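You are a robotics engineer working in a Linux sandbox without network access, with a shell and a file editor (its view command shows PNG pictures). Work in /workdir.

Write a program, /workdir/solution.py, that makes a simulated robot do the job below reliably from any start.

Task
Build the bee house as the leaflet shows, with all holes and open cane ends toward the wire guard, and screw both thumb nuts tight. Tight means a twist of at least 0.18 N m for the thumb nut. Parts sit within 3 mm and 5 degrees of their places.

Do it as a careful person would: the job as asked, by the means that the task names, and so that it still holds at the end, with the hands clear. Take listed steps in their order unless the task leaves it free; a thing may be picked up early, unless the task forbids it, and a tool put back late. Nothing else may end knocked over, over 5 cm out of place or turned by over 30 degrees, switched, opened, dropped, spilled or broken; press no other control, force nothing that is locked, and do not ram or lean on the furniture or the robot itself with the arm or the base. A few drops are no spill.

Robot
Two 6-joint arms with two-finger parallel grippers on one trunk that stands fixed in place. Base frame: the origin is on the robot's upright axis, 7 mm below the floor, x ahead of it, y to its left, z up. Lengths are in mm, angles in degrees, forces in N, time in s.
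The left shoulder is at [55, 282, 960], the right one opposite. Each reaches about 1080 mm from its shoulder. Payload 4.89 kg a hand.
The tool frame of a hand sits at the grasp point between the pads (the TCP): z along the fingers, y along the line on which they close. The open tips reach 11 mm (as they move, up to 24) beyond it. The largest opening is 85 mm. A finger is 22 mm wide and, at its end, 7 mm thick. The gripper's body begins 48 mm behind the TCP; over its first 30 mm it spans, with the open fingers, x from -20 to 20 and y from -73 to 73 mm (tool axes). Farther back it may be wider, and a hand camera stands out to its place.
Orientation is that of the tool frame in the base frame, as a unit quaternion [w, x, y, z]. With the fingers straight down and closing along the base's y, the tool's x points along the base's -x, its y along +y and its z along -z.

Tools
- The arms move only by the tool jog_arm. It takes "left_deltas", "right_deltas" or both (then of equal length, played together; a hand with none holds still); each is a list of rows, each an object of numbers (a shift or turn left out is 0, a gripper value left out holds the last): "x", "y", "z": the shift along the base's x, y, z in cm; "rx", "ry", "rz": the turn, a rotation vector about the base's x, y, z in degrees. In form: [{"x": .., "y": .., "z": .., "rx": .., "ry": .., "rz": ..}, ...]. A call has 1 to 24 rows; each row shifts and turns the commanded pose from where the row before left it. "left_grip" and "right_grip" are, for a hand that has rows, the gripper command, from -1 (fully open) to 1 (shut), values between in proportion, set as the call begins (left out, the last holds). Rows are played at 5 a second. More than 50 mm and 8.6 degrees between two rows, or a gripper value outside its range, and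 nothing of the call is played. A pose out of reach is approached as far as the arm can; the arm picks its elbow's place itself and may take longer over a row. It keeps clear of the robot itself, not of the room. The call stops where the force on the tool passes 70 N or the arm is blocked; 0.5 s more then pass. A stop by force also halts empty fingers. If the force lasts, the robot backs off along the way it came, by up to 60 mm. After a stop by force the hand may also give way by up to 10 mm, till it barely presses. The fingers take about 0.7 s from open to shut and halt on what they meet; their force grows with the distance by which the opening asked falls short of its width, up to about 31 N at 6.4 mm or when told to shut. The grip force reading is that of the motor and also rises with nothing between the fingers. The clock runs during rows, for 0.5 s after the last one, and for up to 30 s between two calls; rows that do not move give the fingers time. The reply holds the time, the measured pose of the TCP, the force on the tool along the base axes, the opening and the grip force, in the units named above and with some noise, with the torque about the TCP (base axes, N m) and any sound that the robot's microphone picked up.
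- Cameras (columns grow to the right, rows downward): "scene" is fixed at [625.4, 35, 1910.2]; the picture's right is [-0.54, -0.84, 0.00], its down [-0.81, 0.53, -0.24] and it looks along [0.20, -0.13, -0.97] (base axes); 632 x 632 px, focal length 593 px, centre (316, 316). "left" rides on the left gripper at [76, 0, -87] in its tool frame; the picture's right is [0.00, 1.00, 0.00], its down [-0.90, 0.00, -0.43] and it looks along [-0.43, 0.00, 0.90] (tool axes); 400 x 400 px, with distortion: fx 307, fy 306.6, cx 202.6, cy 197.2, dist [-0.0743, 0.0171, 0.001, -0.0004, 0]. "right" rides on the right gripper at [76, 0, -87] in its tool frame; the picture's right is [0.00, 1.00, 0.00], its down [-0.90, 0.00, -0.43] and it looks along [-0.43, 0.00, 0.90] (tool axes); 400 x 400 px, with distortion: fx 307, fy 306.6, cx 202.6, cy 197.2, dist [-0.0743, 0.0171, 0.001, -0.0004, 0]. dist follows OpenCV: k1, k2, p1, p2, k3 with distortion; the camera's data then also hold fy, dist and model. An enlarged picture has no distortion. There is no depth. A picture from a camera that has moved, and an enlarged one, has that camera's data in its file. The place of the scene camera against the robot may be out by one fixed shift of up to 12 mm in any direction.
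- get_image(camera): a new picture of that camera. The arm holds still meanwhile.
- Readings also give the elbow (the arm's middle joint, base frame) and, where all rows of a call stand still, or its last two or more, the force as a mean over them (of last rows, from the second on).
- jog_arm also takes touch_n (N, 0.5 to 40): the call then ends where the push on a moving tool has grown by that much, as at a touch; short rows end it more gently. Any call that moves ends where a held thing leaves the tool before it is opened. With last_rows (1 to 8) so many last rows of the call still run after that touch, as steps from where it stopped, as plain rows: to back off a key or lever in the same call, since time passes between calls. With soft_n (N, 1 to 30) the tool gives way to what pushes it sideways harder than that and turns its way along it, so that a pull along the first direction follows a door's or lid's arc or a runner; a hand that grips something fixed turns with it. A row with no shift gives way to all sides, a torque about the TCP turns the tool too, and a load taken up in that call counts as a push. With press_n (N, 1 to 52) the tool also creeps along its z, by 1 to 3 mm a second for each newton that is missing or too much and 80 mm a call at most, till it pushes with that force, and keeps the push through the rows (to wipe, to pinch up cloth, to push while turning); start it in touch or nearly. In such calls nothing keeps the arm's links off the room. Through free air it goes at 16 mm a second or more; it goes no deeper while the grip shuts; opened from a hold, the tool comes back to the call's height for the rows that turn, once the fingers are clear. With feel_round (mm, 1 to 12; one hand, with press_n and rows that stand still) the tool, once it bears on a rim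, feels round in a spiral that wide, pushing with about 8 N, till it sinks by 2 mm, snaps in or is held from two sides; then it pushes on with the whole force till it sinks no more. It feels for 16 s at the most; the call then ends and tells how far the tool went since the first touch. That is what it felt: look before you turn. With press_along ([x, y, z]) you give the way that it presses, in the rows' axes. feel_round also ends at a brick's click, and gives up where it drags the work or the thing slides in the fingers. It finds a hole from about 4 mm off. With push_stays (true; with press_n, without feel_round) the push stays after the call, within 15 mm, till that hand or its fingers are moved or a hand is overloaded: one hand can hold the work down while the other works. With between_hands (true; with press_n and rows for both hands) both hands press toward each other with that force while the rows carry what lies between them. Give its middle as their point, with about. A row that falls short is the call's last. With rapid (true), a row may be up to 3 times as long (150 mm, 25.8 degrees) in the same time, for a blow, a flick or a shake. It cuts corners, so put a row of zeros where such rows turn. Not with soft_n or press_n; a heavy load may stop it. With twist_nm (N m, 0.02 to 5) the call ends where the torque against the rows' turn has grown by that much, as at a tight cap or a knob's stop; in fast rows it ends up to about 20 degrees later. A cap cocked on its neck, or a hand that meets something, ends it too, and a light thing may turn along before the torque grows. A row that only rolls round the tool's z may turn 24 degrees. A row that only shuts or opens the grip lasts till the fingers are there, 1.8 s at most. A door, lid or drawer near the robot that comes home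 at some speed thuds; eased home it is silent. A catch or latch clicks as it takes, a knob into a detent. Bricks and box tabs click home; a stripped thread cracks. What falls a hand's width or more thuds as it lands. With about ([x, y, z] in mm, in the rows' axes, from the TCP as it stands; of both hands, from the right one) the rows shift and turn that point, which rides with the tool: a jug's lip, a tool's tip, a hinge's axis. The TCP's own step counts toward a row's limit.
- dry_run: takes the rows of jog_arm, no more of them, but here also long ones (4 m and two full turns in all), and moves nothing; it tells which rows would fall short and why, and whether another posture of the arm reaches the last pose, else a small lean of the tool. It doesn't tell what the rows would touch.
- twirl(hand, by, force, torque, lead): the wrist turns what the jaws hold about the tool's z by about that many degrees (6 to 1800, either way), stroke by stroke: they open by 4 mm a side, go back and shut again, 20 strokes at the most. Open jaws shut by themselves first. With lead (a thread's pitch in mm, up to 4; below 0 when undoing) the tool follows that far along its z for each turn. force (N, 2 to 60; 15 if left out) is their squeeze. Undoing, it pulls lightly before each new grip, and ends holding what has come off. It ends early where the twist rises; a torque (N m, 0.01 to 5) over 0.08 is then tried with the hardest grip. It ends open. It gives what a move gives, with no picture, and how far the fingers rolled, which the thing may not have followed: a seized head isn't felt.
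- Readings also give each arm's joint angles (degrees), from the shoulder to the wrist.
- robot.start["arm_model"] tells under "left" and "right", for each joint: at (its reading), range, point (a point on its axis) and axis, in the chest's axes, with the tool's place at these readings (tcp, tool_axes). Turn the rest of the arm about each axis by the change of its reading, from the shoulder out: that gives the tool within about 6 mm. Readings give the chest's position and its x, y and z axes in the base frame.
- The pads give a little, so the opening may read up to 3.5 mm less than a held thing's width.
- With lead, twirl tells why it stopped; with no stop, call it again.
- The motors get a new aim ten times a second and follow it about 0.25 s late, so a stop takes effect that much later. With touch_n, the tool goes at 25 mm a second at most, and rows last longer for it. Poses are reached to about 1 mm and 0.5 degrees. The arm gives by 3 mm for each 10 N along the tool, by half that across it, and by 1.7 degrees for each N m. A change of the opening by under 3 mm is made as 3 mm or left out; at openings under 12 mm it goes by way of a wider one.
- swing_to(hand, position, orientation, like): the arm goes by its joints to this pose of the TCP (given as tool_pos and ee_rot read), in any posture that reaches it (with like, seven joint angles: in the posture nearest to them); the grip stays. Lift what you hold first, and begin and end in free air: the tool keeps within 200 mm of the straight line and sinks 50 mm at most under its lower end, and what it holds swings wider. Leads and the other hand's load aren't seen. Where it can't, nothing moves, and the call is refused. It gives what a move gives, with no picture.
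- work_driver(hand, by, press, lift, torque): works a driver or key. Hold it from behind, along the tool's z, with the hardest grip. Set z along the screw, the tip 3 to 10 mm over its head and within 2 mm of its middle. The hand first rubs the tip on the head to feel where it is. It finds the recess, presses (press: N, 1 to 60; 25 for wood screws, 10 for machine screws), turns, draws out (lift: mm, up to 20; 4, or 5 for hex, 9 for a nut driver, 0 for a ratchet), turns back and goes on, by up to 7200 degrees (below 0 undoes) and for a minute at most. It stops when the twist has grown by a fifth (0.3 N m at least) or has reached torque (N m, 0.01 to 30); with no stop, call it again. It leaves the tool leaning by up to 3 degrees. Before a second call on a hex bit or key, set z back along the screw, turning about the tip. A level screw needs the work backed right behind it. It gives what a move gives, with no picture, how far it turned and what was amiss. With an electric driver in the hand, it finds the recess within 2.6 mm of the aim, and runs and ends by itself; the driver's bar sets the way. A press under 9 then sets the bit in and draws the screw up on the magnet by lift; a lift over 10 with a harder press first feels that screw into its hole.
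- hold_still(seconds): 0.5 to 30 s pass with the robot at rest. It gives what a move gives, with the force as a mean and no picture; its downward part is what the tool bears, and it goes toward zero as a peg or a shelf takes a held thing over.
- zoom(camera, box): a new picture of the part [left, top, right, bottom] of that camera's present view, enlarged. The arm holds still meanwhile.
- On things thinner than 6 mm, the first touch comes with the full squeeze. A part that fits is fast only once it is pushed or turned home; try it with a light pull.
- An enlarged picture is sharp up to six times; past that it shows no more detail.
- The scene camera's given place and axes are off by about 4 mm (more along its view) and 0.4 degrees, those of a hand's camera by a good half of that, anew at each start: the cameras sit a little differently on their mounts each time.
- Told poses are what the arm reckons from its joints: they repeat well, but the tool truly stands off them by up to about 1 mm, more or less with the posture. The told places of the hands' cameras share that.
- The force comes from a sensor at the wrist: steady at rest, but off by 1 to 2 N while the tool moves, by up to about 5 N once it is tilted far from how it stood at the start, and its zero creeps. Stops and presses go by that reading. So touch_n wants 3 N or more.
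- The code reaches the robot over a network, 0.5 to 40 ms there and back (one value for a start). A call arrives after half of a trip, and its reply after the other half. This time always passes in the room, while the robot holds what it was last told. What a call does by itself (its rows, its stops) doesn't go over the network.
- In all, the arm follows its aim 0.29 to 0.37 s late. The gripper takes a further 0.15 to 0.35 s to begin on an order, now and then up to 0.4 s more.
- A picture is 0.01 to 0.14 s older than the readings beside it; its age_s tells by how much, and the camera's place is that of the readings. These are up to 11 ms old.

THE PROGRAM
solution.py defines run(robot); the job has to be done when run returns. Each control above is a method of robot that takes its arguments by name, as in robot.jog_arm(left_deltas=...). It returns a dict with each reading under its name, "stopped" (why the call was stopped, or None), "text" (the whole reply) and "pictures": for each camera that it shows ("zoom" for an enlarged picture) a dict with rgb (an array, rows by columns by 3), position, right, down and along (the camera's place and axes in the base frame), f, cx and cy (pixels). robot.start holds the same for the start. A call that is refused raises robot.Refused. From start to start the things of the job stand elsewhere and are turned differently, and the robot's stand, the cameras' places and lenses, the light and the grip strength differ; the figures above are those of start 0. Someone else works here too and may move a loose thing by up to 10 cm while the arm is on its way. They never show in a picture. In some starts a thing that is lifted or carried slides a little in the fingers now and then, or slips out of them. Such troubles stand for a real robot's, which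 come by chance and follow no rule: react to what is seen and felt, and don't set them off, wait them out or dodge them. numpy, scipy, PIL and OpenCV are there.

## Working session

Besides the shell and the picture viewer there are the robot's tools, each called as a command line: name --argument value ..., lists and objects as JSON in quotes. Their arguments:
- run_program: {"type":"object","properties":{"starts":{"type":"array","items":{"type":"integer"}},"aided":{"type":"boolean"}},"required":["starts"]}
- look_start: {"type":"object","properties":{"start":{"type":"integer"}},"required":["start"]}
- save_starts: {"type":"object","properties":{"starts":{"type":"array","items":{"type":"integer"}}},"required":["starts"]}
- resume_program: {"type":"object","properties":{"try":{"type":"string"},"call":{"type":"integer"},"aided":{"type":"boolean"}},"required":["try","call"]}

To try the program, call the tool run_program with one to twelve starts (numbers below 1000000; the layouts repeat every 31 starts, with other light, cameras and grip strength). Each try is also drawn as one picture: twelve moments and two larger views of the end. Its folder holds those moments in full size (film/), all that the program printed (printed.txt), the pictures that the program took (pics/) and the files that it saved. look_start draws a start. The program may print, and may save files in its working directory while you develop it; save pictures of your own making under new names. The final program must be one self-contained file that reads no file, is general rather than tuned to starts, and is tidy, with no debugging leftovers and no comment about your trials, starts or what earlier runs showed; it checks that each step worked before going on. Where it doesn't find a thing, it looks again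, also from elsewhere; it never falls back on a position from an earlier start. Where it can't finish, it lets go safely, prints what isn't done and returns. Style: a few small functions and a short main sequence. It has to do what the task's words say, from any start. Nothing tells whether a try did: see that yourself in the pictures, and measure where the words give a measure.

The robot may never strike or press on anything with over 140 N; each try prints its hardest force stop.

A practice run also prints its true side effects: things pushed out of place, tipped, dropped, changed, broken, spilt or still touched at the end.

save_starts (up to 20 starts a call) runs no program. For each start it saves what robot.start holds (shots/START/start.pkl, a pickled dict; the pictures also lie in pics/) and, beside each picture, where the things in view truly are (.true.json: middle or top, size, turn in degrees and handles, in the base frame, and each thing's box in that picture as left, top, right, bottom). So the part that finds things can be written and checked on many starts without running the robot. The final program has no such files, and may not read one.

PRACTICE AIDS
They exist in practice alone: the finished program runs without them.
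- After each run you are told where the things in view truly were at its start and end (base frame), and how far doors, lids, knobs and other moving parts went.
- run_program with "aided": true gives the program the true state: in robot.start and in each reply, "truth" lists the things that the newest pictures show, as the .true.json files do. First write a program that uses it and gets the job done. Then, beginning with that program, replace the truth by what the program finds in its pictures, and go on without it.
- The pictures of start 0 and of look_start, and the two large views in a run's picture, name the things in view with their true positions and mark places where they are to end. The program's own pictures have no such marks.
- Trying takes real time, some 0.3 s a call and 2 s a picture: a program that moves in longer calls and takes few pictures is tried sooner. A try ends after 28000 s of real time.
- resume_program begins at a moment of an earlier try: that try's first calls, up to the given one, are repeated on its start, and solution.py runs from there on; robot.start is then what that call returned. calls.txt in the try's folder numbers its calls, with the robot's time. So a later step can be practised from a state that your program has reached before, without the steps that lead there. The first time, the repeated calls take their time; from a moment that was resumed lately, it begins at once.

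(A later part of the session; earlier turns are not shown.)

```bash
cd /workdir && cat src/30_vision.py
```

```text
# -------------------------------------------------------------------------------------- vision

ON_TABLE = np.array([8, 8, 0.01, 0.001, 0.001, 6])
AT_ANY_HEIGHT = np.array([8, 8, 10, 0.001, 0.001, 6])
FOUND = 0.35
COARSE, FINE = (5, 3, 2, 1.2), (2.5, 1.5, 0.8, 0.6)


def told_pose(picture):
    T = shift(*picture["position"])
    T[:3, :3] = Rotation.from_matrix(np.c_[picture["right"], picture["down"], picture["along"]]).as_matrix()
    return T


class Camera:
    """A camera, fixed or on an arm.  T is how it truly sits against its told place."""

    def __init__(self, robot, name, arm=None):
        self.robot, self.name, self.arm, self.T = robot, name, arm, np.eye(4)
        self.lens, self.cast = robot.start["pictures"][name], None
        self.fixing = inv(self.carrier()) @ told_pose(self.lens)

    def carrier(self):
        return self.arm.T if self.arm else np.eye(4)

    def balanced(self, image):
        """The image as a multiple of the grey that the table showed in the first one."""
        if self.cast is None:
            colours = image[::4, ::4].reshape(-1, 3)
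            greys = colours[(colours.min(1) > 0.72 * colours.max(1)) & (colours.max(1) < 235)]
            self.cast = np.median(greys[greys[:, 2] >= np.percentile(greys[:, 2], 65)], axis=0)
        return image / self.cast

    def picture(self, points=None, margin=0.0):
        """An enlarged picture of the points with a margin, or of the whole view."""
        size = len(self.lens["rgb"])
        low, high = np.zeros(2), np.full(2, size)
        if points is not None:
            q = placed(inv(self.carrier() @ self.fixing @ self.T), points)
            depth = np.maximum(q[:, 2:], 10)
            rays = np.clip([(q[:, :2] + s * margin) / depth for s in SIDES], -1, 1).reshape(-1, 2)
            rays *= 1 + self.lens.get("dist", [0])[0] * (rays ** 2).sum(1, keepdims=True)
            pixels = np.clip(rays * self.lens["f"] + [self.lens["cx"], self.lens["cy"]], 0, size)
            low, high = pixels.min(0), pixels.max(0)
        half = max(size / 12, *(high - low) / 2)
        middle = np.clip((low + high) / 2, half, size - half)
        return self.robot.zoom(camera=self.name, box=np.r_[middle - half, middle + half].tolist())["pictures"]["zoom"]


class View:
    """One picture, with its camera and the things that may hide each other in it."""

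    def __init__(self, picture, camera, things):
        self.camera, self.things, self.f, self.told = camera, things, picture["f"], told_pose(picture)
        self.centre = np.array([picture["cx"], picture["cy"]]) - 0.5
        self.image = cv2.GaussianBlur(picture["rgb"].astype("f4"), (0, 0), 0.8)
        self.size = np.array(self.image.shape[1::-1])
        hue, saturation, value = cv2.split(cv2.cvtColor(camera.balanced(self.image), cv2.COLOR_RGB2HSV))
        self.masks = np.array([((hue - h0) % 360 <= h1 - h0) & (saturation >= s0) & (saturation <= s1)
                               & (value >= v0) & (value <= v1) for h0, h1, s0, s1, v0, v1 in COLOURS.values()])
        self.masks[list(COLOURS).index("brass")] |= self.masks[list(COLOURS).index("paper")]  # brass may glare
        self.gaps = self.edge_distances()

    def edge_distances(self):
        """For each of 12 directions, how far each pixel is from an edge that runs that way."""
        dx, dy = cv2.Sobel(self.image, -1, 1, 0), cv2.Sobel(self.image, -1, 0, 1)
        across = np.degrees(np.arctan2(2 * (dx * dy).sum(2), (dx * dx - dy * dy).sum(2))) / 2
        edge = cv2.Canny(self.image.astype("u1"), 22, 45, L2gradient=True) > 0
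        away = [~(edge & (abs((across - way) % 180 - 90) < 20)) for way in range(0, 180, 15)]
        return np.array([cv2.distanceTransform(a.astype("u1"), cv2.DIST_L2, 3) for a in away])

    @property
    def T(self):
        return self.told @ self.camera.T

    def pixels(self, points):
        """The pixels of points, and the size of a pixel at each."""
        q = placed(inv(self.T), points)
        scale = np.maximum(q[..., 2], 1) / self.f
        return q[..., :2] / scale[..., None] + self.centre, scale

    def ways(self, edges):
        return unit(self.pixels(edges[:, :3] + 0.1 * edges[:, 3:])[0] - self.pixels(edges[:, :3])[0])

    def inside(self, pixels, border=4):
        return ((pixels >= border) & (pixels < self.size - 1 - border)).all(-1)

    def read(self, maps, layers, points, outside):
        pixels = self.pixels(points)[0]
        u, v = np.moveaxis(np.clip(pixels + 0.5, 0, self.size - 1).astype(int), -1, 0)
        return np.where(self.inside(pixels, 0), maps[layers, v, u], outside)

    def shows(self, points, thing, own_margin=None):
        shown = self.inside(self.pixels(points)[0])
        for other in self.things:
            if other is not thing:
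                shown[shown] = ~hidden_by(other, points[shown], self.T[:3, 3], 2 if other.kind == "robot" else 0.3)
        if own_margin is not None:
            shown[shown] = ~hidden_by(thing, points[shown], self.T[:3, 3], own_margin)
        return shown


def hidden_by(thing, points, eye, margin):
    rays = unit(points - eye)
    hidden = norm(np.cross(rays, thing.middle - eye), axis=1) < thing.shape.radius + 3
    if hidden.any():
        back = inv(thing.T)
        hidden[hidden] = thing.shape.hides(placed(back, points[hidden]), placed(back, eye), margin)
    return hidden


def placed_edges(T, edges):
    return np.c_[placed(T, edges[:, :3]), edges[:, 3:] @ T[:3, :3].T]


class Sight:
    """The edges of one thing in one view, and where the picture has them."""

    def __init__(self, view, thing):
        self.view, self.thing = view, thing
        edges = thing.shape.outline(placed(inv(thing.T), view.T[:3, 3]))
        self.edges = edges[view.shows(placed(thing.T, edges[:, :3]), thing)]
        self.trust = np.where(self.edges[:, 2] < thing.shape.low[2] + 0.1, 0.3, 1.0)

    def match(self, reach):
        """Look across each edge for the nearest strong change of colour, about reach mm far."""
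        edges = placed_edges(self.thing.T, self.edges)
        pixels, scale = self.view.pixels(edges[:, :3])
        way = self.view.ways(edges)
        self.normal, self.width = way[:, ::-1] * [1, -1], max(1.5, reach / np.median(scale))
        steps = np.arange(-2 * self.width - 1, 2 * self.width + 1.1, 0.5)
        line = pixels[:, None] + self.normal[:, None] * steps[:, None]
        colour = np.mean([cv2.remap(self.view.image, (line + k * way[:, None]).astype("f4"), None, cv2.INTER_CUBIC,
                                    borderMode=cv2.BORDER_REPLICATE) for k in (-1.2, 0, 1.2)], axis=0)
        slope = norm(colour[:, 2:] - colour[:, :-2], axis=2)
        before, here, after = slope[:, :-2], slope[:, 1:-1], slope[:, 2:]
        merit = ((here > before) & (here >= after) & (here > 5)) * here * np.exp(-0.5 * (steps[2:-2] / self.width) ** 2)
        best = np.arange(len(edges)), merit.argmax(1)
        fine = 0.25 * (before - after)[best] / np.minimum((before - 2 * here + after)[best], -1e-6)
        self.found = merit[best] > 0
        self.target = pixels + self.normal * (self.found * (steps[2:-2][best[1]] + fine))[:, None]

    def misses(self):
        """How many pixels each edge point is off, and how that grows as the point shifts."""
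        points = placed(self.thing.T, self.edges[:, :3])
        pixels, scale = self.view.pixels(points)
        depth = -((pixels - self.view.centre) * self.normal).sum(1) / self.view.f
        growth = np.c_[self.normal, depth] / scale[:, None] @ self.view.T[:3, :3].T
        return ((pixels - self.target) * self.normal).sum(1), points, growth, scale

    def hits(self):
        miss, _, _, scale = self.misses()
        return self.found & (abs(miss) < np.maximum(1.0, 0.6 / scale))


def fit(pairs, freedoms, reaches=FINE):
    """Move things and camera mounts till the edges of the (view, thing) pairs match the pictures.

    A freedom is (bodies that move as one, the frame they move in, the likely size of the move).
    Returns for each visible edge point whether the picture has an edge there."""
    sights = [sight for sight in (Sight(*pair) for pair in pairs) if len(sight.edges) > 5]
    stiffness = np.concatenate([spread for _, _, spread in freedoms]) ** -2.0
    total = np.zeros(len(stiffness))
    for reach, softness in product(reaches, (0.9, 0.5, 0.35)):
        H, b = np.diag(stiffness), stiffness * total
        for sight in sights:
            if softness == 0.9:
                sight.match(reach)
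            miss, points, growth, scale = sight.misses()
            J = np.hstack([((sight.thing in bodies) - (sight.view.camera in bodies))
                           * levers(sight.view.T if frame is None else frame, points, growth)
                           for bodies, frame, _ in freedoms])
            weight = sight.found * sight.trust / (1 + (miss / (softness * sight.width)) ** 2) ** 2 / (1 + (0.4 / scale) ** 2)
            H, b = H + J.T @ (J * weight[:, None]), b + J.T @ (weight * miss)
        change = -np.linalg.solve(H, b)
        total += change
        for (bodies, frame, _), step in zip(freedoms, change.reshape(-1, 6)):
            move = shift(*step[:3]) @ turn(*step[3:])
            for body in bodies:
                body.T = body.T @ move if frame is None else frame @ move @ inv(frame) @ body.T
    return np.concatenate([sight.hits() for sight in sights] + [np.zeros(3, bool)])


def levers(frame, points, growth):
    return np.c_[growth @ frame[:3, :3], np.radians(np.cross(points - frame[:3, 3], growth) @ frame[:3, :3])]


def put(things, T):
    """Move things as one, so that the first comes to the pose T."""
    move = T @ inv(things[0].T)
    for thing in things:
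        thing.T = move @ thing.T


def features(things, T, eye):
    """Some edge points and coloured spots that the eye would see with the first thing at T."""
    move = T @ inv(things[0].T)
    eye = placed(inv(move), eye)
    edges = np.vstack([placed_edges(t.T, t.shape.contours(placed(inv(t.T), eye))) for t in things])
    edges = edges[::1 + len(edges) // 260]
    points = np.vstack([edges[:, :3]] + [placed(t.T, t.spots) for t in things])
    shown = ~np.any([hidden_by(t, points, eye, -0.5) for t in things], axis=0)
    lines, dots = shown[:len(edges)], shown[len(edges):]
    colours = np.concatenate([t.colours for t in things])
    return placed_edges(move, edges[lines]), placed(move, points[len(edges):][dots]), colours[dots]


def edge_score(view, edges, shifts, slack):
    """For each shift, how well the edges lie within slack of like edges in the picture."""
    there = placed_edges(shift(*shifts.mean(0)), edges)
    ways = np.round(bearing(view.ways(there).T) / 15).astype(int) % 12
    gaps = view.read(view.gaps, ways, edges[:, :3] + shifts[:, None], 999) * view.pixels(there[:, :3])[1]
    return np.maximum(0, 1 - gaps / slack).mean(1)


def guesses(view, things, poses, shifts, slack):
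    """Score the things at each pose and shift by colours and edges; the best shift of each pose."""
    found, middle = [], shifts.mean(0)
    for T in poses:
        edges, dots, colours = features(things, T, view.T[:3, 3] - middle)
        if len(edges) == 0 or len(dots) == 0:
            continue
        tint = view.read(view.masks, colours, dots + shifts[:, None], 0.5).mean(1)
        likely = np.flatnonzero(tint > max(0.55, tint.max() - 0.25))
        if len(likely):
            score = tint[likely] ** 2 * edge_score(view, edges, shifts[likely], slack)
            found.append((score.max(), shift(*shifts[likely[score.argmax()]]) @ T))
    return found


def best_guess(view, things, found, spread=ON_TABLE, reaches=COARSE):
    """Fit the best few guesses, leave the things at the best of those and return its merit."""
    tried, fitted, corners = [], [(0.0, things[0].T)], things[0].shape.corners
    for _, T in sorted(found, key=lambda guess: -guess[0]):
        if len(tried) < 4 and all(abs(placed(T, corners) - other).max() > 10 for other in tried):
            tried.append(placed(T, corners))
            put(things, T)
            hits = fit([(view, t) for t in things], [(things, shift(*things[0].middle), spread)], reaches)
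            fitted.append((hits.sum() / (len(hits) + 10) * tint_of(view, things) ** 2, things[0].T))
    merit, T = max(fitted, key=lambda guess: guess[0])
    put(things, T)
    return merit


def tint_of(view, things):
    """The share of the things' visible spots that have the right colour."""
    right = [np.zeros(0)]
    for thing in things:
        points = placed(thing.T, thing.spots)
        shown = view.shows(points, thing, -0.5)
        right.append(view.read(view.masks, thing.colours[shown], points[shown], 0))
    return np.concatenate(right).sum() / max(4, sum(map(len, right)))


def grid(xs, ys, z=0.0):
    return np.array([(x, y, z) for x in xs for y in ys], float)


def search_table(view, things, table, rests=(np.eye(4),), spread=ON_TABLE):
    """Search all of the table that the view shows, outside the things that are known already."""
    first = things[0]
    step = 3 if first.kind in ("nut", "cane") else 5
    places = grid(np.arange(450, 1300, step), np.arange(-950, 950, step), table)
    tops = places + UP * np.median(first.spots[:, 2] - first.shape.low[2])
    main = np.flatnonzero(np.bincount(first.colours) > len(first.colours) / 4)
    likely = view.read(view.masks[main].any(0)[None], 0, tops, 0) > 0
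    if first.name == "leaflet":
        likely |= view.read(view.masks, first.colours[0], places + [20, 0, 30], 0) > 0
    for other in view.things:
        if other not in things:
            likely[likely] = ~hidden_by(other, tops[likely], view.T[:3, 3], 4)
            likely[likely] = other.shape.distance(placed(inv(other.T), places[likely])) > 5
    places = places[likely]
    yaws = [0] if first.kind == "nut" else np.arange(-180, 180 if first.kind in ("cane", "block") else 0, 4)
    poses = [turn(z=yaw) @ shift(z=-placed(rest, first.shape.corners)[:, 2].min()) @ rest for rest in rests for yaw in yaws]
    cells = np.unique(places // 200, axis=0, return_inverse=True)[1].ravel()
    found = [g for cell in set(cells) if (cells == cell).sum() > 6 for g in guesses(view, things, poses, places[cells == cell], 8)]
    return best_guess(view, things, found, spread)



def search_near(view, things, radius, spread=ON_TABLE):
    """Search within radius of where the things are thought to be."""
    poses = [moved(things[0].T, np.r_[0, 0, 0, 0, 0, yaw]) for yaw in np.arange(-6, 7, 2)]
    offsets = np.linspace(-radius, radius, 29)
    return best_guess(view, things, guesses(view, things, poses, grid(offsets, offsets), 2 + radius / 8), spread)
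```

```bash
cd /workdir && cat src/40_arm.py src/50_bench.py src/55_survey.py
```

```text
# ---------------------------------------------------------------------------------------- arms

DOWN = turn(y=180)
ROW_UNITS = np.array([10, 10, 10, 1, 1, 1])
UPPER_ARM, FOREARM, WRIST_OFFSET, WRIST_LINK, HAND_LENGTH = 425.0, 392.0, 134.0, 100.0, 242.0
LINKS = [Shape(cylinders=[((0, 0, -55), (0, 0, length), radius)])
         for length, radius in ((UPPER_ARM + 55, 62), (FOREARM + 40, 46), (WRIST_OFFSET, 42), (WRIST_LINK, 42), (110, 42))]


def tip_of(width):
    """How far the finger tips reach beyond the TCP at an opening."""
    return np.sqrt(57.49 ** 2 - (width / 2 - 5.7) ** 2) - 33


@lru_cache(None)
def hand_shape(width):
    h, t = width / 2, tip_of(width)
    finger = [(11, [(h, t), (h + 6.6, t), (h + 6.6, t - 37.5), (h, t - 37.5)]),
              (7.5, [(h + 5, t - 6.3), (h + 11.1, t - 6.3), (h + 13.1, t - 11.3), (h + 13.1, t - 38), (h + 5, t - 38)]),
              (14, [(h + 1, t - 38), (h + 14, t - 38), (h + 32, t - 45), (h + 38, t - 60), (h / 2, t - 60)]),
              (18, [(h / 2, t - 60), (h + 38, t - 60), (64 + h / 5, -66), (64 + h / 5, -92), (5, -92)])]
    solids = [prism([(s * y, z) for y, z in outline], 0, -x, x) for x, outline in finger for s in SIDES]
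    solids += [prism([(-20, -48), (20, -48), (42, -80), (42, -100), (-42, -100), (-42, -80)], 0, -20, 20),
               prism([(63, -92), (84, -82), (100, -106), (78, -117)], 1, -15, 15),
               prism([(30, -118), (72, -98), (76, -106), (30, -128)], 1, -6, 6), box(-56, -30, -17, 17, -122, -83)]
    return Shape(solids, [((0, 0, -135), (0, 0, -97), 38.5)])


@lru_cache(None)
def pad_shape(width):
    """The pads as the hand's own camera sees them."""
    h, t = width / 2, tip_of(width)
    outline = [(-11, t - 37.5), (11, t - 37.5), (11, t - 4), (7, t), (-7, t), (-11, t - 4)]
    return Shape([prism(outline, 1, s * h, s * (h + 1.6)) for s in SIDES],
                 marks=[box(11, 11, s * (h + 1.6), s * (h + 6.7), t - 37.5, t - 4)[[1, 2, 6, 5]] for s in SIDES])


def body(shape, T):
    """A passing stand-in for a piece of the robot or for what it carries."""
    thing = Thing("robot", "robot", shape, [])
    thing.T = T
    return thing


def pointing(start, end):
    z = unit(end - start)
    x = unit(np.cross(z, [0.31, 0.57, 0.76]))
    return np.vstack([np.c_[x, np.cross(z, x), z, start], [0, 0, 0, 1]])


def line(A, B, pace=45.0, long_way=False):
    """Eased poses from A to B.  What is level at both ends stays level."""
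    q = Rotation.from_matrix((B @ inv(A))[:3, :3]).as_quat()
    yaw = wrapped(2 * bearing(q[[3, 2]]))
    tilt, way = turn_of(turn(z=-yaw) @ B @ inv(A)), B[:3, 3] - A[:3, 3]
    yaw -= long_way * np.copysign(360, yaw)
    count = int(max(norm(way) / pace, np.hypot(yaw, norm(tilt)) / min(8.2, pace / 3)))
    parts = np.cumsum([0.3, 0.7, *[1] * count, 0.6, 0.3, 0.1]) / (count + 2)
    return [moved(moved(A, np.r_[part * way, part * tilt]), np.r_[0, 0, 0, 0, 0, part * yaw]) for part in parts]


class Arm:
    """One arm: its readings, the pose it was last sent to (aim) and the thing it holds."""

    def __init__(self, robot, name):
        self.robot, self.name, self.held, self.grasp = robot, name, None, None
        self.shoulder = np.add(robot.start["chest position"], robot.start["arm_model"][name]["point"][0])
        self.side = np.sign(self.shoulder[1])
        self.home = shift(*self.shoulder + [320, 30 * self.side, 20]) @ DOWN
        self.read(robot.start)
        self.aim = self.T
        self.camera = Camera(robot, name, self)

    def read(self, reply):
        self.T = shift(*reply[f"{self.name}_tool_pos"])
        self.T[:3, :3] = Rotation.from_quat(np.roll(reply[f"{self.name}_ee_rot"], -1)).as_matrix()
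        self.force, self.torque = (np.array(reply[f"{self.name}_ft_{what}"]) for what in ("force", "torque"))
        self.width = float(np.clip(reply[f"{self.name}_grip_width"], 0, 86))
        if self.held:
            self.held.T = self.T @ inv(self.grasp)

    def wrist_of(self, T):
        """For tool poses: the wrist's three joints from the forearm on, and the elbow's axis."""
        last = T[..., :3, 3] - HAND_LENGTH * T[..., :3, 2]
        x, y, _ = np.moveaxis(last - self.shoulder, -1, 0)
        heading = np.arctan2(y, x) + self.side * np.arcsin(WRIST_OFFSET / np.maximum(np.hypot(x, y), WRIST_OFFSET))
        axis = np.stack([-np.sin(heading), np.cos(heading), 0 * heading], -1)
        middle = last - WRIST_LINK * unit(np.cross(T[..., :3, 2], axis))
        return middle + self.side * WRIST_OFFSET * axis, middle, last, axis

    def spin_of(self, T):
        _, middle, last, _ = self.wrist_of(T)
        return bearing([((middle - last) * T[..., :3, k]).sum(-1) for k in (0, 1)])

    def spare_reach(self, T):
        """How much farther the arm could stretch at tool poses; below 0 where it can't take them."""
        first, _, _, axis = self.wrist_of(T)
        span = first - self.shoulder
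        easy = (abs(self.spin_of(T)) < 171) & (abs((axis * T[..., :3, 2]).sum(-1)) < 0.9) & (np.cross(span, axis)[..., 2] > 150)
        return np.where(easy, UPPER_ARM + FOREARM - 7 - norm(span, axis=-1), -999.0)

    def drawn_in(self, T):
        """The pose, shifted level toward the shoulder as far as the arm's length demands."""
        span = self.wrist_of(T)[0] - self.shoulder
        excess = norm(span[:2]) - np.sqrt(max(0, (UPPER_ARM + FOREARM - 7.5) ** 2 - span[2] ** 2))
        return shift(*-max(0, excess) * unit(span[:2])) @ T

    def bodies(self, T=None, width=None):
        """The hand and the links at a tool pose."""
        T, width = self.T if T is None else T, self.width if width is None else width
        first, middle, last, axis = self.wrist_of(T)
        way, span = unit(first - self.shoulder), norm(first - self.shoulder)
        foot = min(UPPER_ARM, (UPPER_ARM ** 2 - FOREARM ** 2 + span ** 2) / (2 * span))
        elbow = self.shoulder + foot * way + np.sqrt(UPPER_ARM ** 2 - foot ** 2) * np.cross(way, axis)
        ends = [(self.shoulder + middle - first, elbow + middle - first), (elbow, first), (first, middle), (middle, last),
                (last, T[:3, 3])]
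        return [body(hand_shape(round(width)), T)] + [body(link, pointing(*end)) for link, end in zip(LINKS, ends)]

    def jog(self, poses, width=None, **options):
        """Go through the poses, five a second.  Returns why the arm stopped short, or None."""
        if width is not None:
            options[f"{self.name}_grip"] = float(np.clip(1 - 2 * width / 85, -1, 1))
        for start in range(0, len(poses), 24):
            rows = []
            for T in poses[start:start + 24]:
                row = (step_between(self.aim, T) / ROW_UNITS).round(2)
                rows.append(dict(zip(("x", "y", "z", "rx", "ry", "rz"), row.tolist())))
                self.aim = moved(self.aim, row * ROW_UNITS)
            reply = self.robot.jog_arm(**{f"{self.name}_deltas": rows}, **options)
            self.read(reply)
            if reply["stopped"]:
                self.aim = self.T
                return reply["stopped"]
        return None

    def move(self, poses, width=None):
        """Go through the poses in free air."""
        stop = self.jog(poses + poses[-1:], width)
        if stop or norm(self.T[:3, 3] - self.aim[:3, 3]) > 6:
            self.aim = self.T
            raise Trouble(f"the {self.name} arm stopped short ({stop})")

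    def grip(self, width):
        self.jog([self.aim], width)

    def settle(self, T):
        """Come to a pose as closely as the joints' play allows, by dropping onto it anew."""
        self.move(line(self.aim, T, 20))
        points = placed(inv(self.grasp), self.held.shape.corners * [0.8, 0.8, 0]) if self.held else np.zeros((1, 3))
        for k in range(6):
            if norm((placed(self.T, points) - placed(T, points))[:, :2], axis=1).max() < 0.6 + 0.05 * k:
                break
            self.move([shift(z=4) @ self.aim, moved(self.aim, 0.5 * step_between(self.T, T))])
        note('settled', k, step_between(self.T, T))

    def lower(self, depth, force=5.0):
        """Go down by feel.  Returns how much of the depth was left at the touch."""
        goal = self.T[2, 3] - depth
        heights = np.r_[np.arange(depth, 9, -5.0)[1:], np.arange(min(8, depth - 1), 0, -2.0), 0]
        self.jog([shift(z=height - depth) @ self.aim for height in heights], touch_n=force)
        note('lowered', depth, 'left', self.T[2, 3] - goal, self.force, self.torque)
        return self.T[2, 3] - goal


# ------------------------------------------------------------------------------------ the bench

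def gap_between(a, b, far):
    """Roughly the distance between two things, up to far."""
    for one, other in ((a, b), (b, a)):
        T, low, high = inv(other.T) @ one.T, other.shape.low - far, other.shape.high + far
        corners = placed(T, one.shape.corners)
        if (corners.min(0) > high).any() or (corners.max(0) < low).any():
            break
        points = placed(T, one.shape.wire)
        far = other.shape.distance(points[((points > low) & (points < high)).all(1)]).min(initial=far)
        if far <= 0:
            break
    return far


def clearance(bodies, obstacles, far):
    middles, radii = np.reshape([o.middle for o in obstacles], (-1, 3)), np.array([o.shape.radius for o in obstacles])
    for one in bodies:
        for near in np.flatnonzero(norm(middles - one.middle, axis=1) < radii + one.shape.radius + far):
            far = gap_between(one, obstacles[near], far) if far > 0 else far
    return far


class Bench:
    """The robot and all that is known of the things on its table."""

    def __init__(self, robot):
        self.robot, self.scene = robot, Camera(robot, "scene")
        self.arms = [Arm(robot, "left"), Arm(robot, "right")]
        self.floor, self.rack, self.stand, self.leaflet = make_floor(), make_rack(), make_stand(), make_leaflet()
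        self.parts = make_parts()
        self.things = [self.leaflet, self.floor, self.rack, self.stand, *self.parts]
        self.table, self.area = 740.0, None  # a usual height, till it has been measured

    def mark_area(self):
        """The table surely reaches as far as the things on it stand."""
        feet = np.vstack([placed(thing.T, thing.shape.corners)[:, :2] for thing in self.things])
        self.area = Shape([prism(feet[ConvexHull(feet).vertices], 2, -9, 9)])

    def of_kind(self, *kinds):
        return [thing for kind in kinds for thing in self.things if thing.kind == kind]

    def lot(self, thing):
        """The thing and all that rests in it."""
        return [thing] + [part for part in self.parts if part.holder is thing]

    def obstacles(self, *leaving_out):
        leaving_out += tuple(arm.held for arm in self.arms)
        return [thing for thing in self.things if thing not in leaving_out]

    def room(self, arm, T, width, obstacles, load=None, far=20.0):
        """How far the arm at a pose, with a load (thing, grasp), keeps off obstacles and table."""
        bodies = arm.bodies(T, width)
        far = min(far, *(placed(b.T, b.shape.corners)[:, 2].min() - self.table for b in bodies))
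        return clearance(bodies + ([body(load[0].shape, T @ inv(load[1]))] if load else []), obstacles, far)

    def route(self, arm, A, B, width, obstacles, load=None):
        """The lowest clear way up, across and down from one tool pose to another, or None."""
        def clear(poses, margin):
            return all(self.room(arm, T, width, obstacles, load, margin) >= margin for T in poses)

        margins = [self.room(arm, T, width, obstacles, load, 16) * 0.75 - 0.3 for T in (A, B)]
        for lift, long_way in sorted(product(range(0, 330, 30), (False, True)), key=lambda way: way[0] + 400 * way[1]):
            tops = [arm.drawn_in(shift(z=max(A[2, 3], B[2, 3]) + lift - T[2, 3]) @ T) for T in (A, B)]
            legs = [(A, tops[0], False), (*tops, long_way), (tops[1], B, False)]
            up, across, down = ([arm.drawn_in(T) for T in line(P, Q, 20, way)] for P, Q, way in legs)
            if ((arm.spare_reach(np.array(across)) > -5).all() and clear(tops + across, 16)
                    and clear(up, margins[0]) and clear(down, margins[1])):
                return [arm.drawn_in(T) for P, Q, way in legs if not np.allclose(P, Q) for T in line(P, Q, 42, way)] + [B]
        return None

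    def travel(self, arm, T, width=None):
        """Take the arm to a pose, and its fingers to an opening, around everything else."""
        others = [b for other in self.arms if other is not arm for b in other.bodies()]
        way = self.route(arm, arm.aim, T, max(arm.width, width or 0), self.obstacles() + others, arm.held and (arm.held, arm.grasp))
        if way is None:
            raise Trouble(f"there is no clear way for the {arm.name} arm")
        arm.move(way, width)

    def park(self, *sparing):
        for arm in self.arms:
            if arm not in sparing and norm(arm.T[:3, 3] - arm.home[:3, 3]) > 10:
                self.travel(arm, arm.home)

    def look(self, camera, things=(), margin=12.0):
        points = np.vstack([placed(t.T, t.shape.corners) for t in things]) if things else None
        robot = [b for arm in self.arms for b in arm.bodies()]
        return View(camera.picture(points, margin), camera, self.things + robot)

    def view_from_hand(self, thing, arms, liking, margin):
        """Look at the thing from the free viewpoint whose line of sight is liked best."""
        lot, choices = self.lot(thing), []
        corners = np.vstack([placed(t.T, t.shape.corners) for t in lot])
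        middle = (corners.min(0) + corners.max(0)) / 2
        distance = max(200, 1.7 * norm(corners - middle, axis=1).max() + 50)
        for arm, yaw, lean, farther in product(arms, range(0, 360, 15), (-25, 0, 20), (0, 60, 130)):
            camera = turn(z=yaw) @ DOWN @ turn(y=-lean) @ arm.camera.fixing
            sight = camera[:3, :3] @ unit(np.array([0, -0.1, 1]))
            camera[:3, 3] = middle - (distance + farther) * sight
            T = camera @ inv(arm.camera.fixing)
            effort = norm(turn_of(T @ inv(arm.T))) / 400 + norm(middle - arm.shoulder) / 300 + farther / 200
            if arm.spare_reach(T) > 0 and abs(arm.spin_of(T)) < 150:
                choices.append((effort - liking(sight), arm, T))
        for _, arm, T in sorted(choices, key=lambda choice: choice[0]):
            if self.room(arm, T, 85, self.obstacles(), far=45) >= 45:
                self.park(arm)
                self.travel(arm, T, 85)
                return self.look(arm.camera, lot, margin)
        raise Trouble(f"no hand can get a view of the {thing.name}")


# -------------------------------------------------------------------------------------- survey

def fill_holders(bench):
    """Assume canes in the rack and panels in the stand, to search for each lot as a whole."""
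    for cane, nest in zip(bench.of_kind("cane"), (-3, -1, 1, 3, -4, -2, 0, 2, 4)):
        cane.holder, cane.T = bench.rack, shift(RACK_PITCH * nest, 0, 6 + cane.shape.high[2])
    for panel, side in zip(bench.of_kind("panel"), SIDES):
        panel.holder, panel.T = bench.stand, shift(0, 22 * side, 6)


def sort_canes(bench, view):
    """Find in which nest of the rack each cane lies, and which way round."""
    nests, canes = set(range(-4, 5)), bench.lot(bench.rack)[1:]
    for cane in canes:
        cane.T = np.eye(4)
    for cane in canes:
        poses = [bench.rack.T @ shift(RACK_PITCH * nest, 0, 6 + cane.shape.high[2]) @ turn(z=yaw) for nest in nests for yaw in (0, 180)]
        merit = best_guess(view, [cane], guesses(view, [cane], poses, grid(range(-3, 4), range(-4, 5, 2)), 1.5), ON_TABLE / 4, FINE)
        note(cane.name, merit, step_between(np.eye(4), inv(bench.rack.T) @ cane.T))
        nests.discard(round((inv(bench.rack.T) @ cane.T)[0, 3] / RACK_PITCH))


def inspect(bench, thing, arms, spread=ON_TABLE):
    """Measure a roughly known thing from near by and see which way round it is."""
    lot, start = bench.lot(thing), thing.T
    slant = 0.6 if thing.kind == "block" else 0.4 if thing.kind == "tray" or thing is bench.stand else None
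    view = bench.view_from_hand(thing, arms, lambda sight: -3 * sight[2] - (8 * abs(abs(sight @ start[:3, 1]) - slant) if slant else 0), 35)
    fitted = []
    for yaw in (0, 180) if slant else (0,):
        put(lot, start @ turn(z=yaw))
        fitted.append((search_near(view, lot, 35, spread), thing.T))
    merit, T = max(fitted, key=lambda guess: guess[0])
    put(lot, T)
    note('inspect', thing.name, view.camera.name, np.array([m for m, _ in fitted]), T[:3, 3], round(bearing(T[:3, 0]), 1))
    if thing is bench.rack and merit > FOUND:
        sort_canes(bench, view)
    return view if merit > FOUND else None


def calibrate_on_pads(arm):
    """Find where the hand's camera sits from how it sees its own finger pads."""
    pairs, shifts = [], np.array(list(product(range(-10, 11), repeat=3)))
    for width in (20, 50, 85):
        arm.grip(width)
        pads = body(pad_shape(arm.width), arm.T)
        pairs.append((View(arm.camera.picture(placed(pads.T, pads.shape.corners), 9), arm.camera, []), pads))
    score = sum(edge_score(view, placed_edges(pads.T, Sight(view, pads).edges), shifts, 1.5) for view, pads in pairs)
    arm.camera.T = arm.camera.T @ shift(*-shifts[score.argmax()] @ pairs[0][0].T[:3, :3])
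    fit(pairs, [([arm.camera], None, np.repeat([1, 0.1], 3))], (0.7, 0.5, 0.4))
    return pairs


def calibrate_hand(bench, arm):
    """Find how the hand's camera is mounted.  Returns the table's height as this hand sees it."""
    for thing in sorted(bench.of_kind("tray", "roof", "floor"), key=lambda thing: norm(thing.middle - arm.shoulder)):
        bench.view_from_hand(thing, [arm], lambda sight: 0, 60)
        pairs = calibrate_on_pads(arm)
        views = [inspect(bench, thing, [arm], AT_ANY_HEIGHT)]
        if views[0]:
            views += [bench.view_from_hand(thing, [arm], lambda sight: 3 * min(0.5, side * sight[1]), 12) for side in SIDES]
            freedoms = [([arm.camera], None, np.repeat([1, 0.3], 3)), ([thing], shift(*thing.middle), AT_ANY_HEIGHT)]
            hits = fit(pairs + [(view, thing) for view in views], freedoms, (1.2, 0.8, 0.6, 0.5))
            note('mount', arm.name, step_between(np.eye(4), arm.camera.T), hits.mean(), thing.T[2, 3])
            if hits.mean() > 0.7:
                return thing.T[2, 3]
    raise Trouble(f"the {arm.name} hand's camera could not be calibrated")


def calibrate_scene(bench, view):
    """Find how the scene camera is mounted from the things that the hands have measured."""
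    things = bench.of_kind("floor", "roof", "tray", "block")
    true = bench.floor.T
    search_near(view, things, 35, np.repeat([10, 0.5], 3))
    bench.scene.T = inv(view.told) @ true @ inv(bench.floor.T) @ view.T
    put(things, true)
    hits = fit([(view, thing) for thing in things], [([bench.scene], None, np.repeat([10, 0.5], 3))], COARSE)
    search_near(view, [bench.leaflet], 35)
    note('scene', step_between(np.eye(4), bench.scene.T), hits.mean())


def survey(bench):
    """Draw the arms back, find everything from above and measure it from the hands."""
    for arm in bench.arms:
        arm.move(line(arm.aim, arm.home))
    fill_holders(bench)
    overview = bench.look(bench.scene)
    lots = [*bench.of_kind("roof", "tray", "floor"), bench.rack, bench.stand, *bench.of_kind("block", "nut")]
    for thing in (bench.leaflet, *lots):
        merit = search_table(overview, bench.lot(thing), bench.table)
        note('coarse', thing.name, round(merit, 2))
    bench.table = np.mean([calibrate_hand(bench, arm) for arm in bench.arms])
    for thing in (bench.leaflet, *lots):
        put(bench.lot(thing), shift(z=bench.table - thing.T[2, 3]) @ thing.T)
    lost = [thing for thing in sorted(lots, key=lambda thing: thing.T[1, 3]) if not inspect(bench, thing, bench.arms)]
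    calibrate_scene(bench, overview)
    for thing in lost:
        find(bench, thing)
    bench.mark_area()
```

```bash
cd /workdir && cat src/60_plan.py src/70_skills.py
```

```text
# ------------------------------------------------------------------------------------ planning

PICK_RISE, HOVER, PANEL_DROP, NUT_STROKE, RELAY_COST = 45.0, 14.0, 5.0, 90.0, 10.0


class Grasp:
    """A tool pose G in a part's frame, the part's width there and how awkward the hold is."""

    def __init__(self, tips, facing, lean, width, cost):
        tips = np.add(tips, 11 * abs(np.sin(np.radians(lean))) * UP)
        self.G = shift(*tips) @ turn(z=facing) @ DOWN @ turn(y=lean) @ shift(z=-tip_of(width))
        self.width, self.opening, self.cost = width, max(13, width + 4), cost + (lean / 25) ** 2


def pinches(part):
    """Where the finger tips may go: (place, bearing of the pads' faces, width, cost)."""
    top = part.shape.high[2]
    if part.kind == "tray":
        return [((s * ROD_X, y, max(10, top - 22)), 90, 22, abs(y) / 30) for s in SIDES for y in range(-36, 37, 12)]
    if part.kind == "block":
        return [((0, y, 11), 90, 52, abs(y) / 25) for y in range(-30, 31, 10)]
    if part.kind == "cane":
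        return [((0, y, -0.75 * top), 90, 2 * top, abs(y) / 25) for y in range(-27, 28, 9)]
    if part.kind == "panel":
        return [((x, 0, top - depth), 0, 9, (10 + abs(x)) / depth / 3) for x in range(-75, 76, 25) for depth in (8, 20)]
    if part.kind == "roof":
        return [((x, 0, 29.5), 0, 30, (x / 22) ** 2) for x in range(-45, 46, 15)]
    if part.kind == "nut":
        return [((0, 0, 5), facing, 27.7, 0) for facing in range(0, 180, 30)]
    return [((x, s * 69.2, FLOOR_TOP - 6), 0, 11.6, abs(x) / 80) for s in SIDES for x in range(-70, 71, 35)]


@lru_cache(None)
def grasps_of(part):
    leans = range(-24, 25, 12) if part.kind == "nut" else range(-48, 49, 12)
    grasps = [Grasp(tips, facing + flip, lean, width, cost)
              for (tips, facing, width, cost), flip, lean in product(pinches(part), (0, 180), leans)]
    itself = body(part.shape, np.eye(4))
    return [g for g in grasps if part.kind == "floor" or gap_between(body(hand_shape(round(g.opening)), g.G), itself, 1) >= 1]


def entry_height(part):
    """How far above its seat a part is clear of what it has to go over or between."""
    if part.kind in ("tray", "roof", "nut"):
        return ROD_TOP - part.seat[2, 3]
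    return {"block": 36, "cane": 24, "panel": 112}[part.kind]


@lru_cache(None)
def seat_grasps(bench, part):
    """The grasps that leave the fingers room in the house, each with its cost there."""
    house = [body(other.shape, other.seat) for other in bench.parts[:bench.parts.index(part)]]
    rods, seat, costs = body(bench.floor.shape, np.eye(4)), shift(z=PANEL_DROP * (part.kind == "panel")) @ part.seat, {}
    for grasp in grasps_of(part):
        hand = body(hand_shape(round(grasp.opening)), seat @ grasp.G)
        to_rods = gap_between(rods, hand, 8)
        if to_rods > 3 and clearance([hand], house, 0.2) >= 0.2:
            costs[grasp] = (8 - to_rods) / 3
    return costs


def strain(arm, poses, rise):
    """The cost of taking tool poses and rising from them; infinite where the arm can't."""
    spare = np.minimum(arm.spare_reach(poses), arm.spare_reach(shift(z=rise) @ poses))
    return np.where(spare > 0, 12 / (6 + abs(spare)) + (arm.spin_of(poses) / 160) ** 2, np.inf)


def seat_strain(arm, part, grasp, floors):
    """The cost of seating a part with a grasp, for poses of the floor."""
    swings = np.linspace(-0.5, 0.5, 3) * NUT_STROKE if part.kind == "nut" else [0]
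    return np.max([strain(arm, floors @ (part.seat @ turn(z=swing) @ grasp.G), entry_height(part) + HOVER) for swing in swings], axis=0)


def holds(bench, thing, T, grasps):
    """The ways to take hold of a thing that rests at T, as {(arm, grasp): (cost, tool pose)}."""
    obstacles, found = bench.obstacles(thing), {}
    poses = T @ np.array(thing.twins) @ np.array([grasp.G for grasp in grasps])[:, None]
    for arm in bench.arms:
        for grasp, options, costs in zip(grasps, poses, strain(arm, poses, PICK_RISE)):
            for k in np.argsort(costs)[:np.isfinite(costs).sum()]:
                if bench.room(arm, options[k], grasp.opening, obstacles, far=1) >= 1:
                    found[arm, grasp] = costs[k] + grasp.cost, options[k]
                    break
    return found


def direct_way(bench, part):
    """The best way to take the part or its like straight to its seat: (like, arm, grasp, tool pose)."""
    ways, in_house = [], seat_grasps(bench, part)
    for like in bench.parts[bench.parts.index(part):]:
        if like.name == part.name:
            ways += [(cost + in_house[grasp] + seat_strain(arm, part, grasp, bench.floor.T), like, arm, grasp, T)
                     for (arm, grasp), (cost, T) in holds(bench, like, like.T, in_house).items()]
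    for cost, like, arm, grasp, T in sorted(ways, key=lambda way: way[0]):
        seated = bench.floor.T @ part.seat @ grasp.G
        ends = shift(z=PICK_RISE) @ T, shift(z=entry_height(part) + HOVER) @ seated
        if (cost < np.inf and bench.room(arm, seated, grasp.opening, bench.obstacles(like, *bench.lot(bench.floor)), far=8) >= 8
                and bench.route(arm, *ends, grasp.width, bench.obstacles(like), (part, grasp.G))):
            note('direct', part.name, arm.name, round(cost, 1), step_between(DOWN, grasp.G))
            return like, arm, grasp, T
    return None


def free_spots(bench, thing, poses, margin):
    """Those poses at which the thing is on the table and clear of everything else."""
    obstacles = bench.obstacles(*bench.lot(thing))
    return np.array([bench.area.distance(placed(T, thing.shape.corners) * [1, 1, 0]).max() < 0.1
                     and clearance([body(thing.shape, T)], obstacles, margin) >= margin for T in poses])


def relay_way(bench, part):
    """A way to put the part down where it can be taken to its seat: (arm, grasp, tool pose, spot)."""
    places = grid(np.arange(500, 1100, 30), np.arange(-720, 721, 30), bench.table - part.shape.low[2])
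    spots = np.array([shift(*place) @ turn(z=47 * k + yaw) for k, place in enumerate(places) for yaw in (0, 90, 180, 270)])
    spots = spots[free_spots(bench, part, spots, 12)]
    first = holds(bench, part, part.T, grasps_of(part))
    second = {(arm, grasp): grasp.cost + cost + seat_strain(arm, part, grasp, bench.floor.T)
              for arm in bench.arms for grasp, cost in seat_grasps(bench, part).items()}
    legs = [[(cost, *key) for key, cost in costs.items() if cost < np.inf]
            for costs in ({key: cost for key, (cost, _) in first.items()}, second)]
    costs = [np.reshape([cost + strain(arm, spots @ grasp.G, PICK_RISE) for cost, arm, grasp in leg], (-1, len(spots))) for leg in legs]
    totals = sum(leg.min(0, initial=np.inf) for leg in costs)
    for k in np.argsort(totals)[:np.isfinite(totals).sum()]:
        chosen = [leg[leg_costs[:, k].argmin()][1:] for leg, leg_costs in zip(legs, costs)]
        if all(clearance(arm.bodies(spots[k] @ grasp.G, grasp.opening), bench.obstacles(part), 10) >= 10 for arm, grasp in chosen):
            note('relay', part.name, [arm.name for arm, _ in chosen], round(totals[k], 1), step_between(np.eye(4), spots[k]))
            return *chosen[0], first[chosen[0]][1], spots[k]
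    return None


def building_costs(bench, floors, pickups):
    """For poses of the floor, what it costs to bring all the parts there."""
    total = 0
    for part, pickup in pickups.items():
        total += np.min([cost + pickup.get((arm, grasp), [RELAY_COST + grasp.cost])[0] + seat_strain(arm, part, grasp, floors)
                         for arm in bench.arms for grasp, cost in seat_grasps(bench, part).items()], axis=0)
    return total


def sliding_way(bench, thing, steps, costs, grasps):
    """The cheapest of the steps by which a hand can slide the thing: (index, arm, grasp, tool pose)."""
    ways = holds(bench, thing, thing.T, grasps)
    for k in np.argsort(costs)[:np.isfinite(costs).sum()]:
        path = [moved(thing.T, part * steps[k]) for part in (1, 0.5, 0.75, 0.25)]
        if not steps[k].any():
            return k, None, None, None
        if free_spots(bench, thing, path, 5).all():
            ends = {key: path[0] @ inv(thing.T) @ T for key, (_, T) in ways.items()}
            totals = {key: ways[key][0] + strain(key[0], end, PICK_RISE) for key, end in ends.items()}
            for arm, grasp in sorted(totals, key=totals.get):
                if totals[arm, grasp] < np.inf and bench.room(arm, ends[arm, grasp], grasp.opening, bench.obstacles(thing), far=5) >= 5:
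                    return k, arm, grasp, ways[arm, grasp][1]
    raise Trouble(f"there is no way to bring the {thing.name} within reach")


# -------------------------------------------------------------------------------------- skills

IN_HAND = np.array([0.15, 0.15, 2, 0.5, 0.5, 0.3])
CLOSE = (1.2, 0.8, 0.6)
AT_REST = np.array([3, 3, 0.5, 0.1, 0.1, 2])
TIGHT = 0.26


def merit_of(views, things):
    """How well the things match the views as they are thought to stand."""
    sights = [sight for sight in (Sight(view, thing) for view in views for thing in things) if len(sight.edges) > 5]
    for sight in sights:
        sight.match(0.6)
    hits = np.concatenate([sight.hits() for sight in sights] + [np.zeros(5, bool)])
    return hits.mean()


def take_hold(bench, thing, arm, grasp, T):
    """Look at the thing once more from just above the grasp, then go down and grip it."""
    G, obstacles = inv(thing.T) @ T, bench.obstacles(thing)
    opening = next((w for w in grasp.opening + np.array([10, 6, 3]) if thing.kind not in ("floor", "tray")
                    and bench.room(arm, T, w, obstacles, far=1) >= 1), grasp.opening)
    bench.park(arm)
    bench.travel(arm, shift(z=PICK_RISE) @ T, opening)
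    view, lot, before = bench.look(arm.camera, [thing], 15), bench.lot(thing), thing.T
    hits = fit([(view, t) for t in lot], [(lot, shift(*thing.middle), AT_REST)], COARSE[1:2] + FINE)
    note('pregrasp', thing.name, round(hits.mean(), 2), len(hits), round(tint_of(view, lot), 2), step_between(before, thing.T))
    if hits.mean() * tint_of(view, lot) ** 2 < FOUND:
        put(lot, before)
        raise Trouble(f"the {thing.name} is not where it was")
    arm.settle(shift(z=24) @ thing.T @ G)
    if arm.lower(24) > 2:
        raise Trouble(f"the fingers met something at the {thing.name}")
    arm.grip(0)
    note('gripped', arm.width, arm.force, arm.torque)
    if not -4 < arm.width - grasp.width < 2:
        raise Trouble(f"the fingers missed the {thing.name}")


def pick(bench, part, arm, grasp, T):
    part.T = T @ inv(grasp.G)
    take_hold(bench, part, arm, grasp, T)
    error = step_between(np.eye(4), inv(part.T @ grasp.G) @ arm.T) * [1, 0, 1, 0, 1, 0]  # the jaws have centred the part
    arm.held, arm.grasp, part.holder = part, grasp.G @ moved(np.eye(4), error), None
    arm.move(line(arm.aim, shift(z=PICK_RISE) @ arm.aim, 10))
    note('lifted', arm.width, arm.force, arm.torque)


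def measure_in_hand(bench, arm):
    """See how the part sits in the fingers and where the house stands under it."""
    part, house = arm.held, bench.lot(bench.floor)
    views = [bench.look(arm.camera, house), bench.look(arm.camera, [part], 15)]
    before = part.T, bench.floor.T
    for swings in ([0], range(-30, 31, 3)):
        poses = [arm.T @ turn(y=swing) @ inv(arm.grasp) for swing in swings]
        found = guesses(views[1], [part], poses, np.arange(-30, 12, 0.5)[:, None] * UP, 1.5)
        merit = best_guess(views[1], [part], found, IN_HAND * (1 + (len(swings) > 1) * 4), CLOSE)
        if merit > 0.5:
            break
    fit(list(product(views, house)), [(house, bench.floor.T, AT_REST / 2)], COARSE[1:2] + FINE)
    note('in hand', part.name, len(swings), round(merit, 2), round(merit_of(views, [part]), 2), step_between(before[0], part.T), 'house', round(merit_of(views, house), 2), step_between(before[1], bench.floor.T))
    if merit < FOUND:
        part.T = before[0]
    arm.grasp = inv(part.T) @ arm.T


def seat_of(bench, part):
    """Where the part belongs; a filler goes by its tray, which has some play on the rods."""
    trays = [tray for tray in bench.parts[:bench.parts.index(part)] if tray.kind == "tray"]
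    return (trays[-1].T @ inv(trays[-1].seat) if part.kind in ("block", "cane") else bench.floor.T) @ part.seat


def let_go(arm, opening, rise):
    arm.held = None
    arm.grip(opening)
    arm.move(line(arm.aim, shift(z=25) @ arm.aim, 8) + line(shift(z=25) @ arm.aim, shift(z=rise) @ arm.aim, 25))


def insert(bench, arm, grasp):
    """Bring the held part over its seat and lower it in by feel."""
    part = arm.held
    entry, short = entry_height(part) + 4, {"panel": PANEL_DROP, "nut": 6}.get(part.kind, 0)
    bench.travel(arm, shift(z=entry_height(part) + HOVER) @ seat_of(bench, part) @ arm.grasp)
    for offset, twist in ((0, 0), (0, 0), (0, 0.7), (0, -0.7), (-1.2, 0), (1.2, 0)):
        measure_in_hand(bench, arm)
        goal = moved(seat_of(bench, part) @ shift(y=offset) @ arm.grasp, np.r_[0, 0, 0, 0, 0, twist])
        arm.settle(shift(z=entry) @ goal)
        arm.lower(entry - short + 2 * (part.kind != "panel"), 7)
        note('inserted', part.name, step_between(seat_of(bench, part), part.T))
        if arm.T[2, 3] - goal[2, 3] < short + 2:
            return
        arm.move(line(arm.aim, shift(z=entry_height(part) + HOVER) @ goal, 10))
    raise Trouble(f"the {part.name} does not go into its place")


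def is_seated(bench, arm, part):
    """Look at the part that has just been let go."""
    house = bench.lot(bench.floor)
    part.T = seat_of(bench, part)
    views = [bench.look(arm.camera, house), bench.look(arm.camera, [part], 15)]
    before = bench.floor.T
    fit(list(product(views, house)), [(house + [part], bench.floor.T, AT_REST)], COARSE[1:2] + FINE)
    filler = part.kind in ("block", "cane")
    shifts = np.arange(-9, 10, 0.5)[:, None] * part.T[:3, 1] if filler else np.arange(-2, 15, 0.5)[:, None] * UP
    merit = best_guess(views[1], [part], guesses(views[1], [part], [part.T], shifts, 1.5), AT_REST / 6 if filler else np.repeat([2, 1], 3), CLOSE)
    error = step_between(part.seat, inv(bench.floor.T) @ part.T)
    note('seated?', part.name, round(merit, 2), round(merit_of(views, [part]), 2), error, 'house', round(merit_of(views, house), 2), step_between(before, bench.floor.T))
    if merit_of(views, [part]) < 0.5 or norm(error[:3]) > 2.5 or norm(error[3:]) > 3:
        return False
    part.holder, part.T = bench.floor, bench.floor.T @ moved(part.seat, error * [1, 1, 0, 0, 0, 1])
    return True


def turn_nut(bench, arm, nut, grasp):
    """Screw down the nut that is held on its rod, stroke by stroke, till it takes the full twist."""
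    def pose(swing):
        return axis @ turn(z=swing) @ G

    def twist():
        return (arm.torque + np.cross(arm.T[:3, 3] - axis[:3, 3], arm.force) / 1000)[2]

    G, axis = arm.grasp, shift(z=nut.T[2, 3] - seat_of(bench, nut)[2, 3]) @ seat_of(bench, nut)
    swings, start = np.linspace(0.5, -0.5, 13) * NUT_STROKE, 6
    for _ in range(60):
        stop = arm.jog([shift(z=(swing - swings[start]) / 360) @ pose(swing) for swing in swings[start + 1:]], twist_nm=0.3)
        held, reached = twist(), wrapped(bearing((inv(axis) @ nut.T)[:3, 0]))
        note('stroke', bool(stop), round(reached), (inv(seat_of(bench, nut)) @ nut.T)[:3, 3], arm.force, round(held, 2), arm.width)
        load = arm.force
        arm.held = None
        arm.grip(grasp.width + 10)
        note('   open', round(held - twist(), 2), load - arm.force)
        if held - twist() > TIGHT:
            return
        axis = shift(*0.1 * (load - arm.force) + UP * ((reached - swings[start]) / 360 - 0.1)) @ axis
        arm.move([pose(swing) for swing in np.linspace(reached, swings[0], 13)[1:]])
        arm.held, start = nut, 0
        arm.grip(0)
    raise Trouble("the thumb nut does not get tight")


def place_floor(bench):
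    """Choose the house's front, and slide the floor if some seat is out of reach otherwise."""
    floor, pickups = bench.floor, {part: holds(bench, part, part.T, seat_grasps(bench, part)) for part in bench.parts}
    steps = np.array(list(product(range(-88, 12, 11), range(-88, 89, 22), [0], [0], [0], np.arange(-84, 85, 12).repeat(2))), float)
    poses = np.array([moved(floor.T, step) @ turn(z=180 * k) for k, step in enumerate(steps)])
    usable = free_spots(bench, floor, poses, 5) | ~steps.any(1)
    steps, poses = steps[usable], poses[usable]
    size = np.maximum(norm(steps[:, :2], axis=1) / 45, abs(steps[:, 5]) / 25)
    costs = building_costs(bench, poses, pickups) + 3 * size + 12 * (size > 0) + 40 * (size > 1)
    k, arm, grasp, T = sliding_way(bench, floor, steps, costs, grasps_of(floor))
    note('floor', steps[k], costs[k])
    front = inv(moved(floor.T, steps[k])) @ poses[k]
    if arm:
        take_hold(bench, floor, arm, grasp, T)
        arm.held, arm.grasp = floor, inv(floor.T) @ arm.T
        arm.move([T @ arm.grasp for T in line(floor.T, moved(floor.T, steps[k]), 6)])
        let_go(arm, grasp.opening, PICK_RISE)
        if not inspect(bench, floor, [arm]):
            raise Trouble("the floor is not where it was slid to")
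    floor.T = floor.T @ front


def install(bench, part):
    way = direct_way(bench, part)
    if not way:
        relay = relay_way(bench, part)
        if not relay:
            raise Trouble(f"the {part.name} is out of reach")
        arm, grasp, T, spot = relay
        pick(bench, part, arm, grasp, T)
        bench.travel(arm, shift(z=PICK_RISE) @ spot @ arm.grasp)
        measure_in_hand(bench, arm)
        arm.settle(shift(z=10) @ spot @ arm.grasp)
        arm.lower(13, 4)
        let_go(arm, grasp.opening + 10, PICK_RISE)
        return False
    like, arm, grasp, T = way
    like.T, like.holder = part.T, part.holder
    pick(bench, part, arm, grasp, T)
    insert(bench, arm, grasp)
    if part.kind == "nut":
        turn_nut(bench, arm, part, grasp)
    let_go(arm, max(arm.width, grasp.opening), max(PICK_RISE, entry_height(part) * (part.kind == "tray")))
    return is_seated(bench, arm, part)


def find(bench, thing):
    was = thing.middle
    put(bench.lot(thing), np.eye(4))
    for arm in bench.arms:
        arm.move([arm.drawn_in(T) for T in line(arm.aim, shift(z=60 * (arm.T[0, 3] > 450)) @ arm.aim, 20)], 85)
    bench.park()
    merit = search_table(bench.look(bench.scene), bench.lot(thing), bench.table)
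    View(bench.scene.picture(was[None], 170), bench.scene, [])
    note('FIND', thing.name, merit, was, thing.middle)
    if merit < FOUND or not inspect(bench, thing, bench.arms):
        raise Trouble(f"the {thing.name} can't be found")


def run(robot):
    bench = Bench(robot)
    survey(bench)
    place_floor(bench)
    for part in bench.parts:
        for attempt in range(4):
            try:
                if install(bench, part):
                    break
            except Trouble as trouble:
                note('TROUBLE', part.name, trouble, part.middle)
                try:
                    if 'left the tool' not in str(trouble) and 'not where' not in str(trouble):
                        raise
                    for arm in bench.arms:
                        if arm.held: bench.look(arm.camera)
                        arm.held = None
                    find(bench, part)
                except Trouble as trouble:
                    note('GIVE UP', trouble)
                    print(trouble)
                    for arm in bench.arms: bench.look(arm.camera)
                    bench.look(bench.scene)
                    if part.kind in ('tray', 'roof') or any(arm.held for arm in bench.arms):
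                        return
                    part.T = np.eye(4)
                    break
        else:
            print('not seated', part.name)
            return
    bench.park()
    print('done')
```

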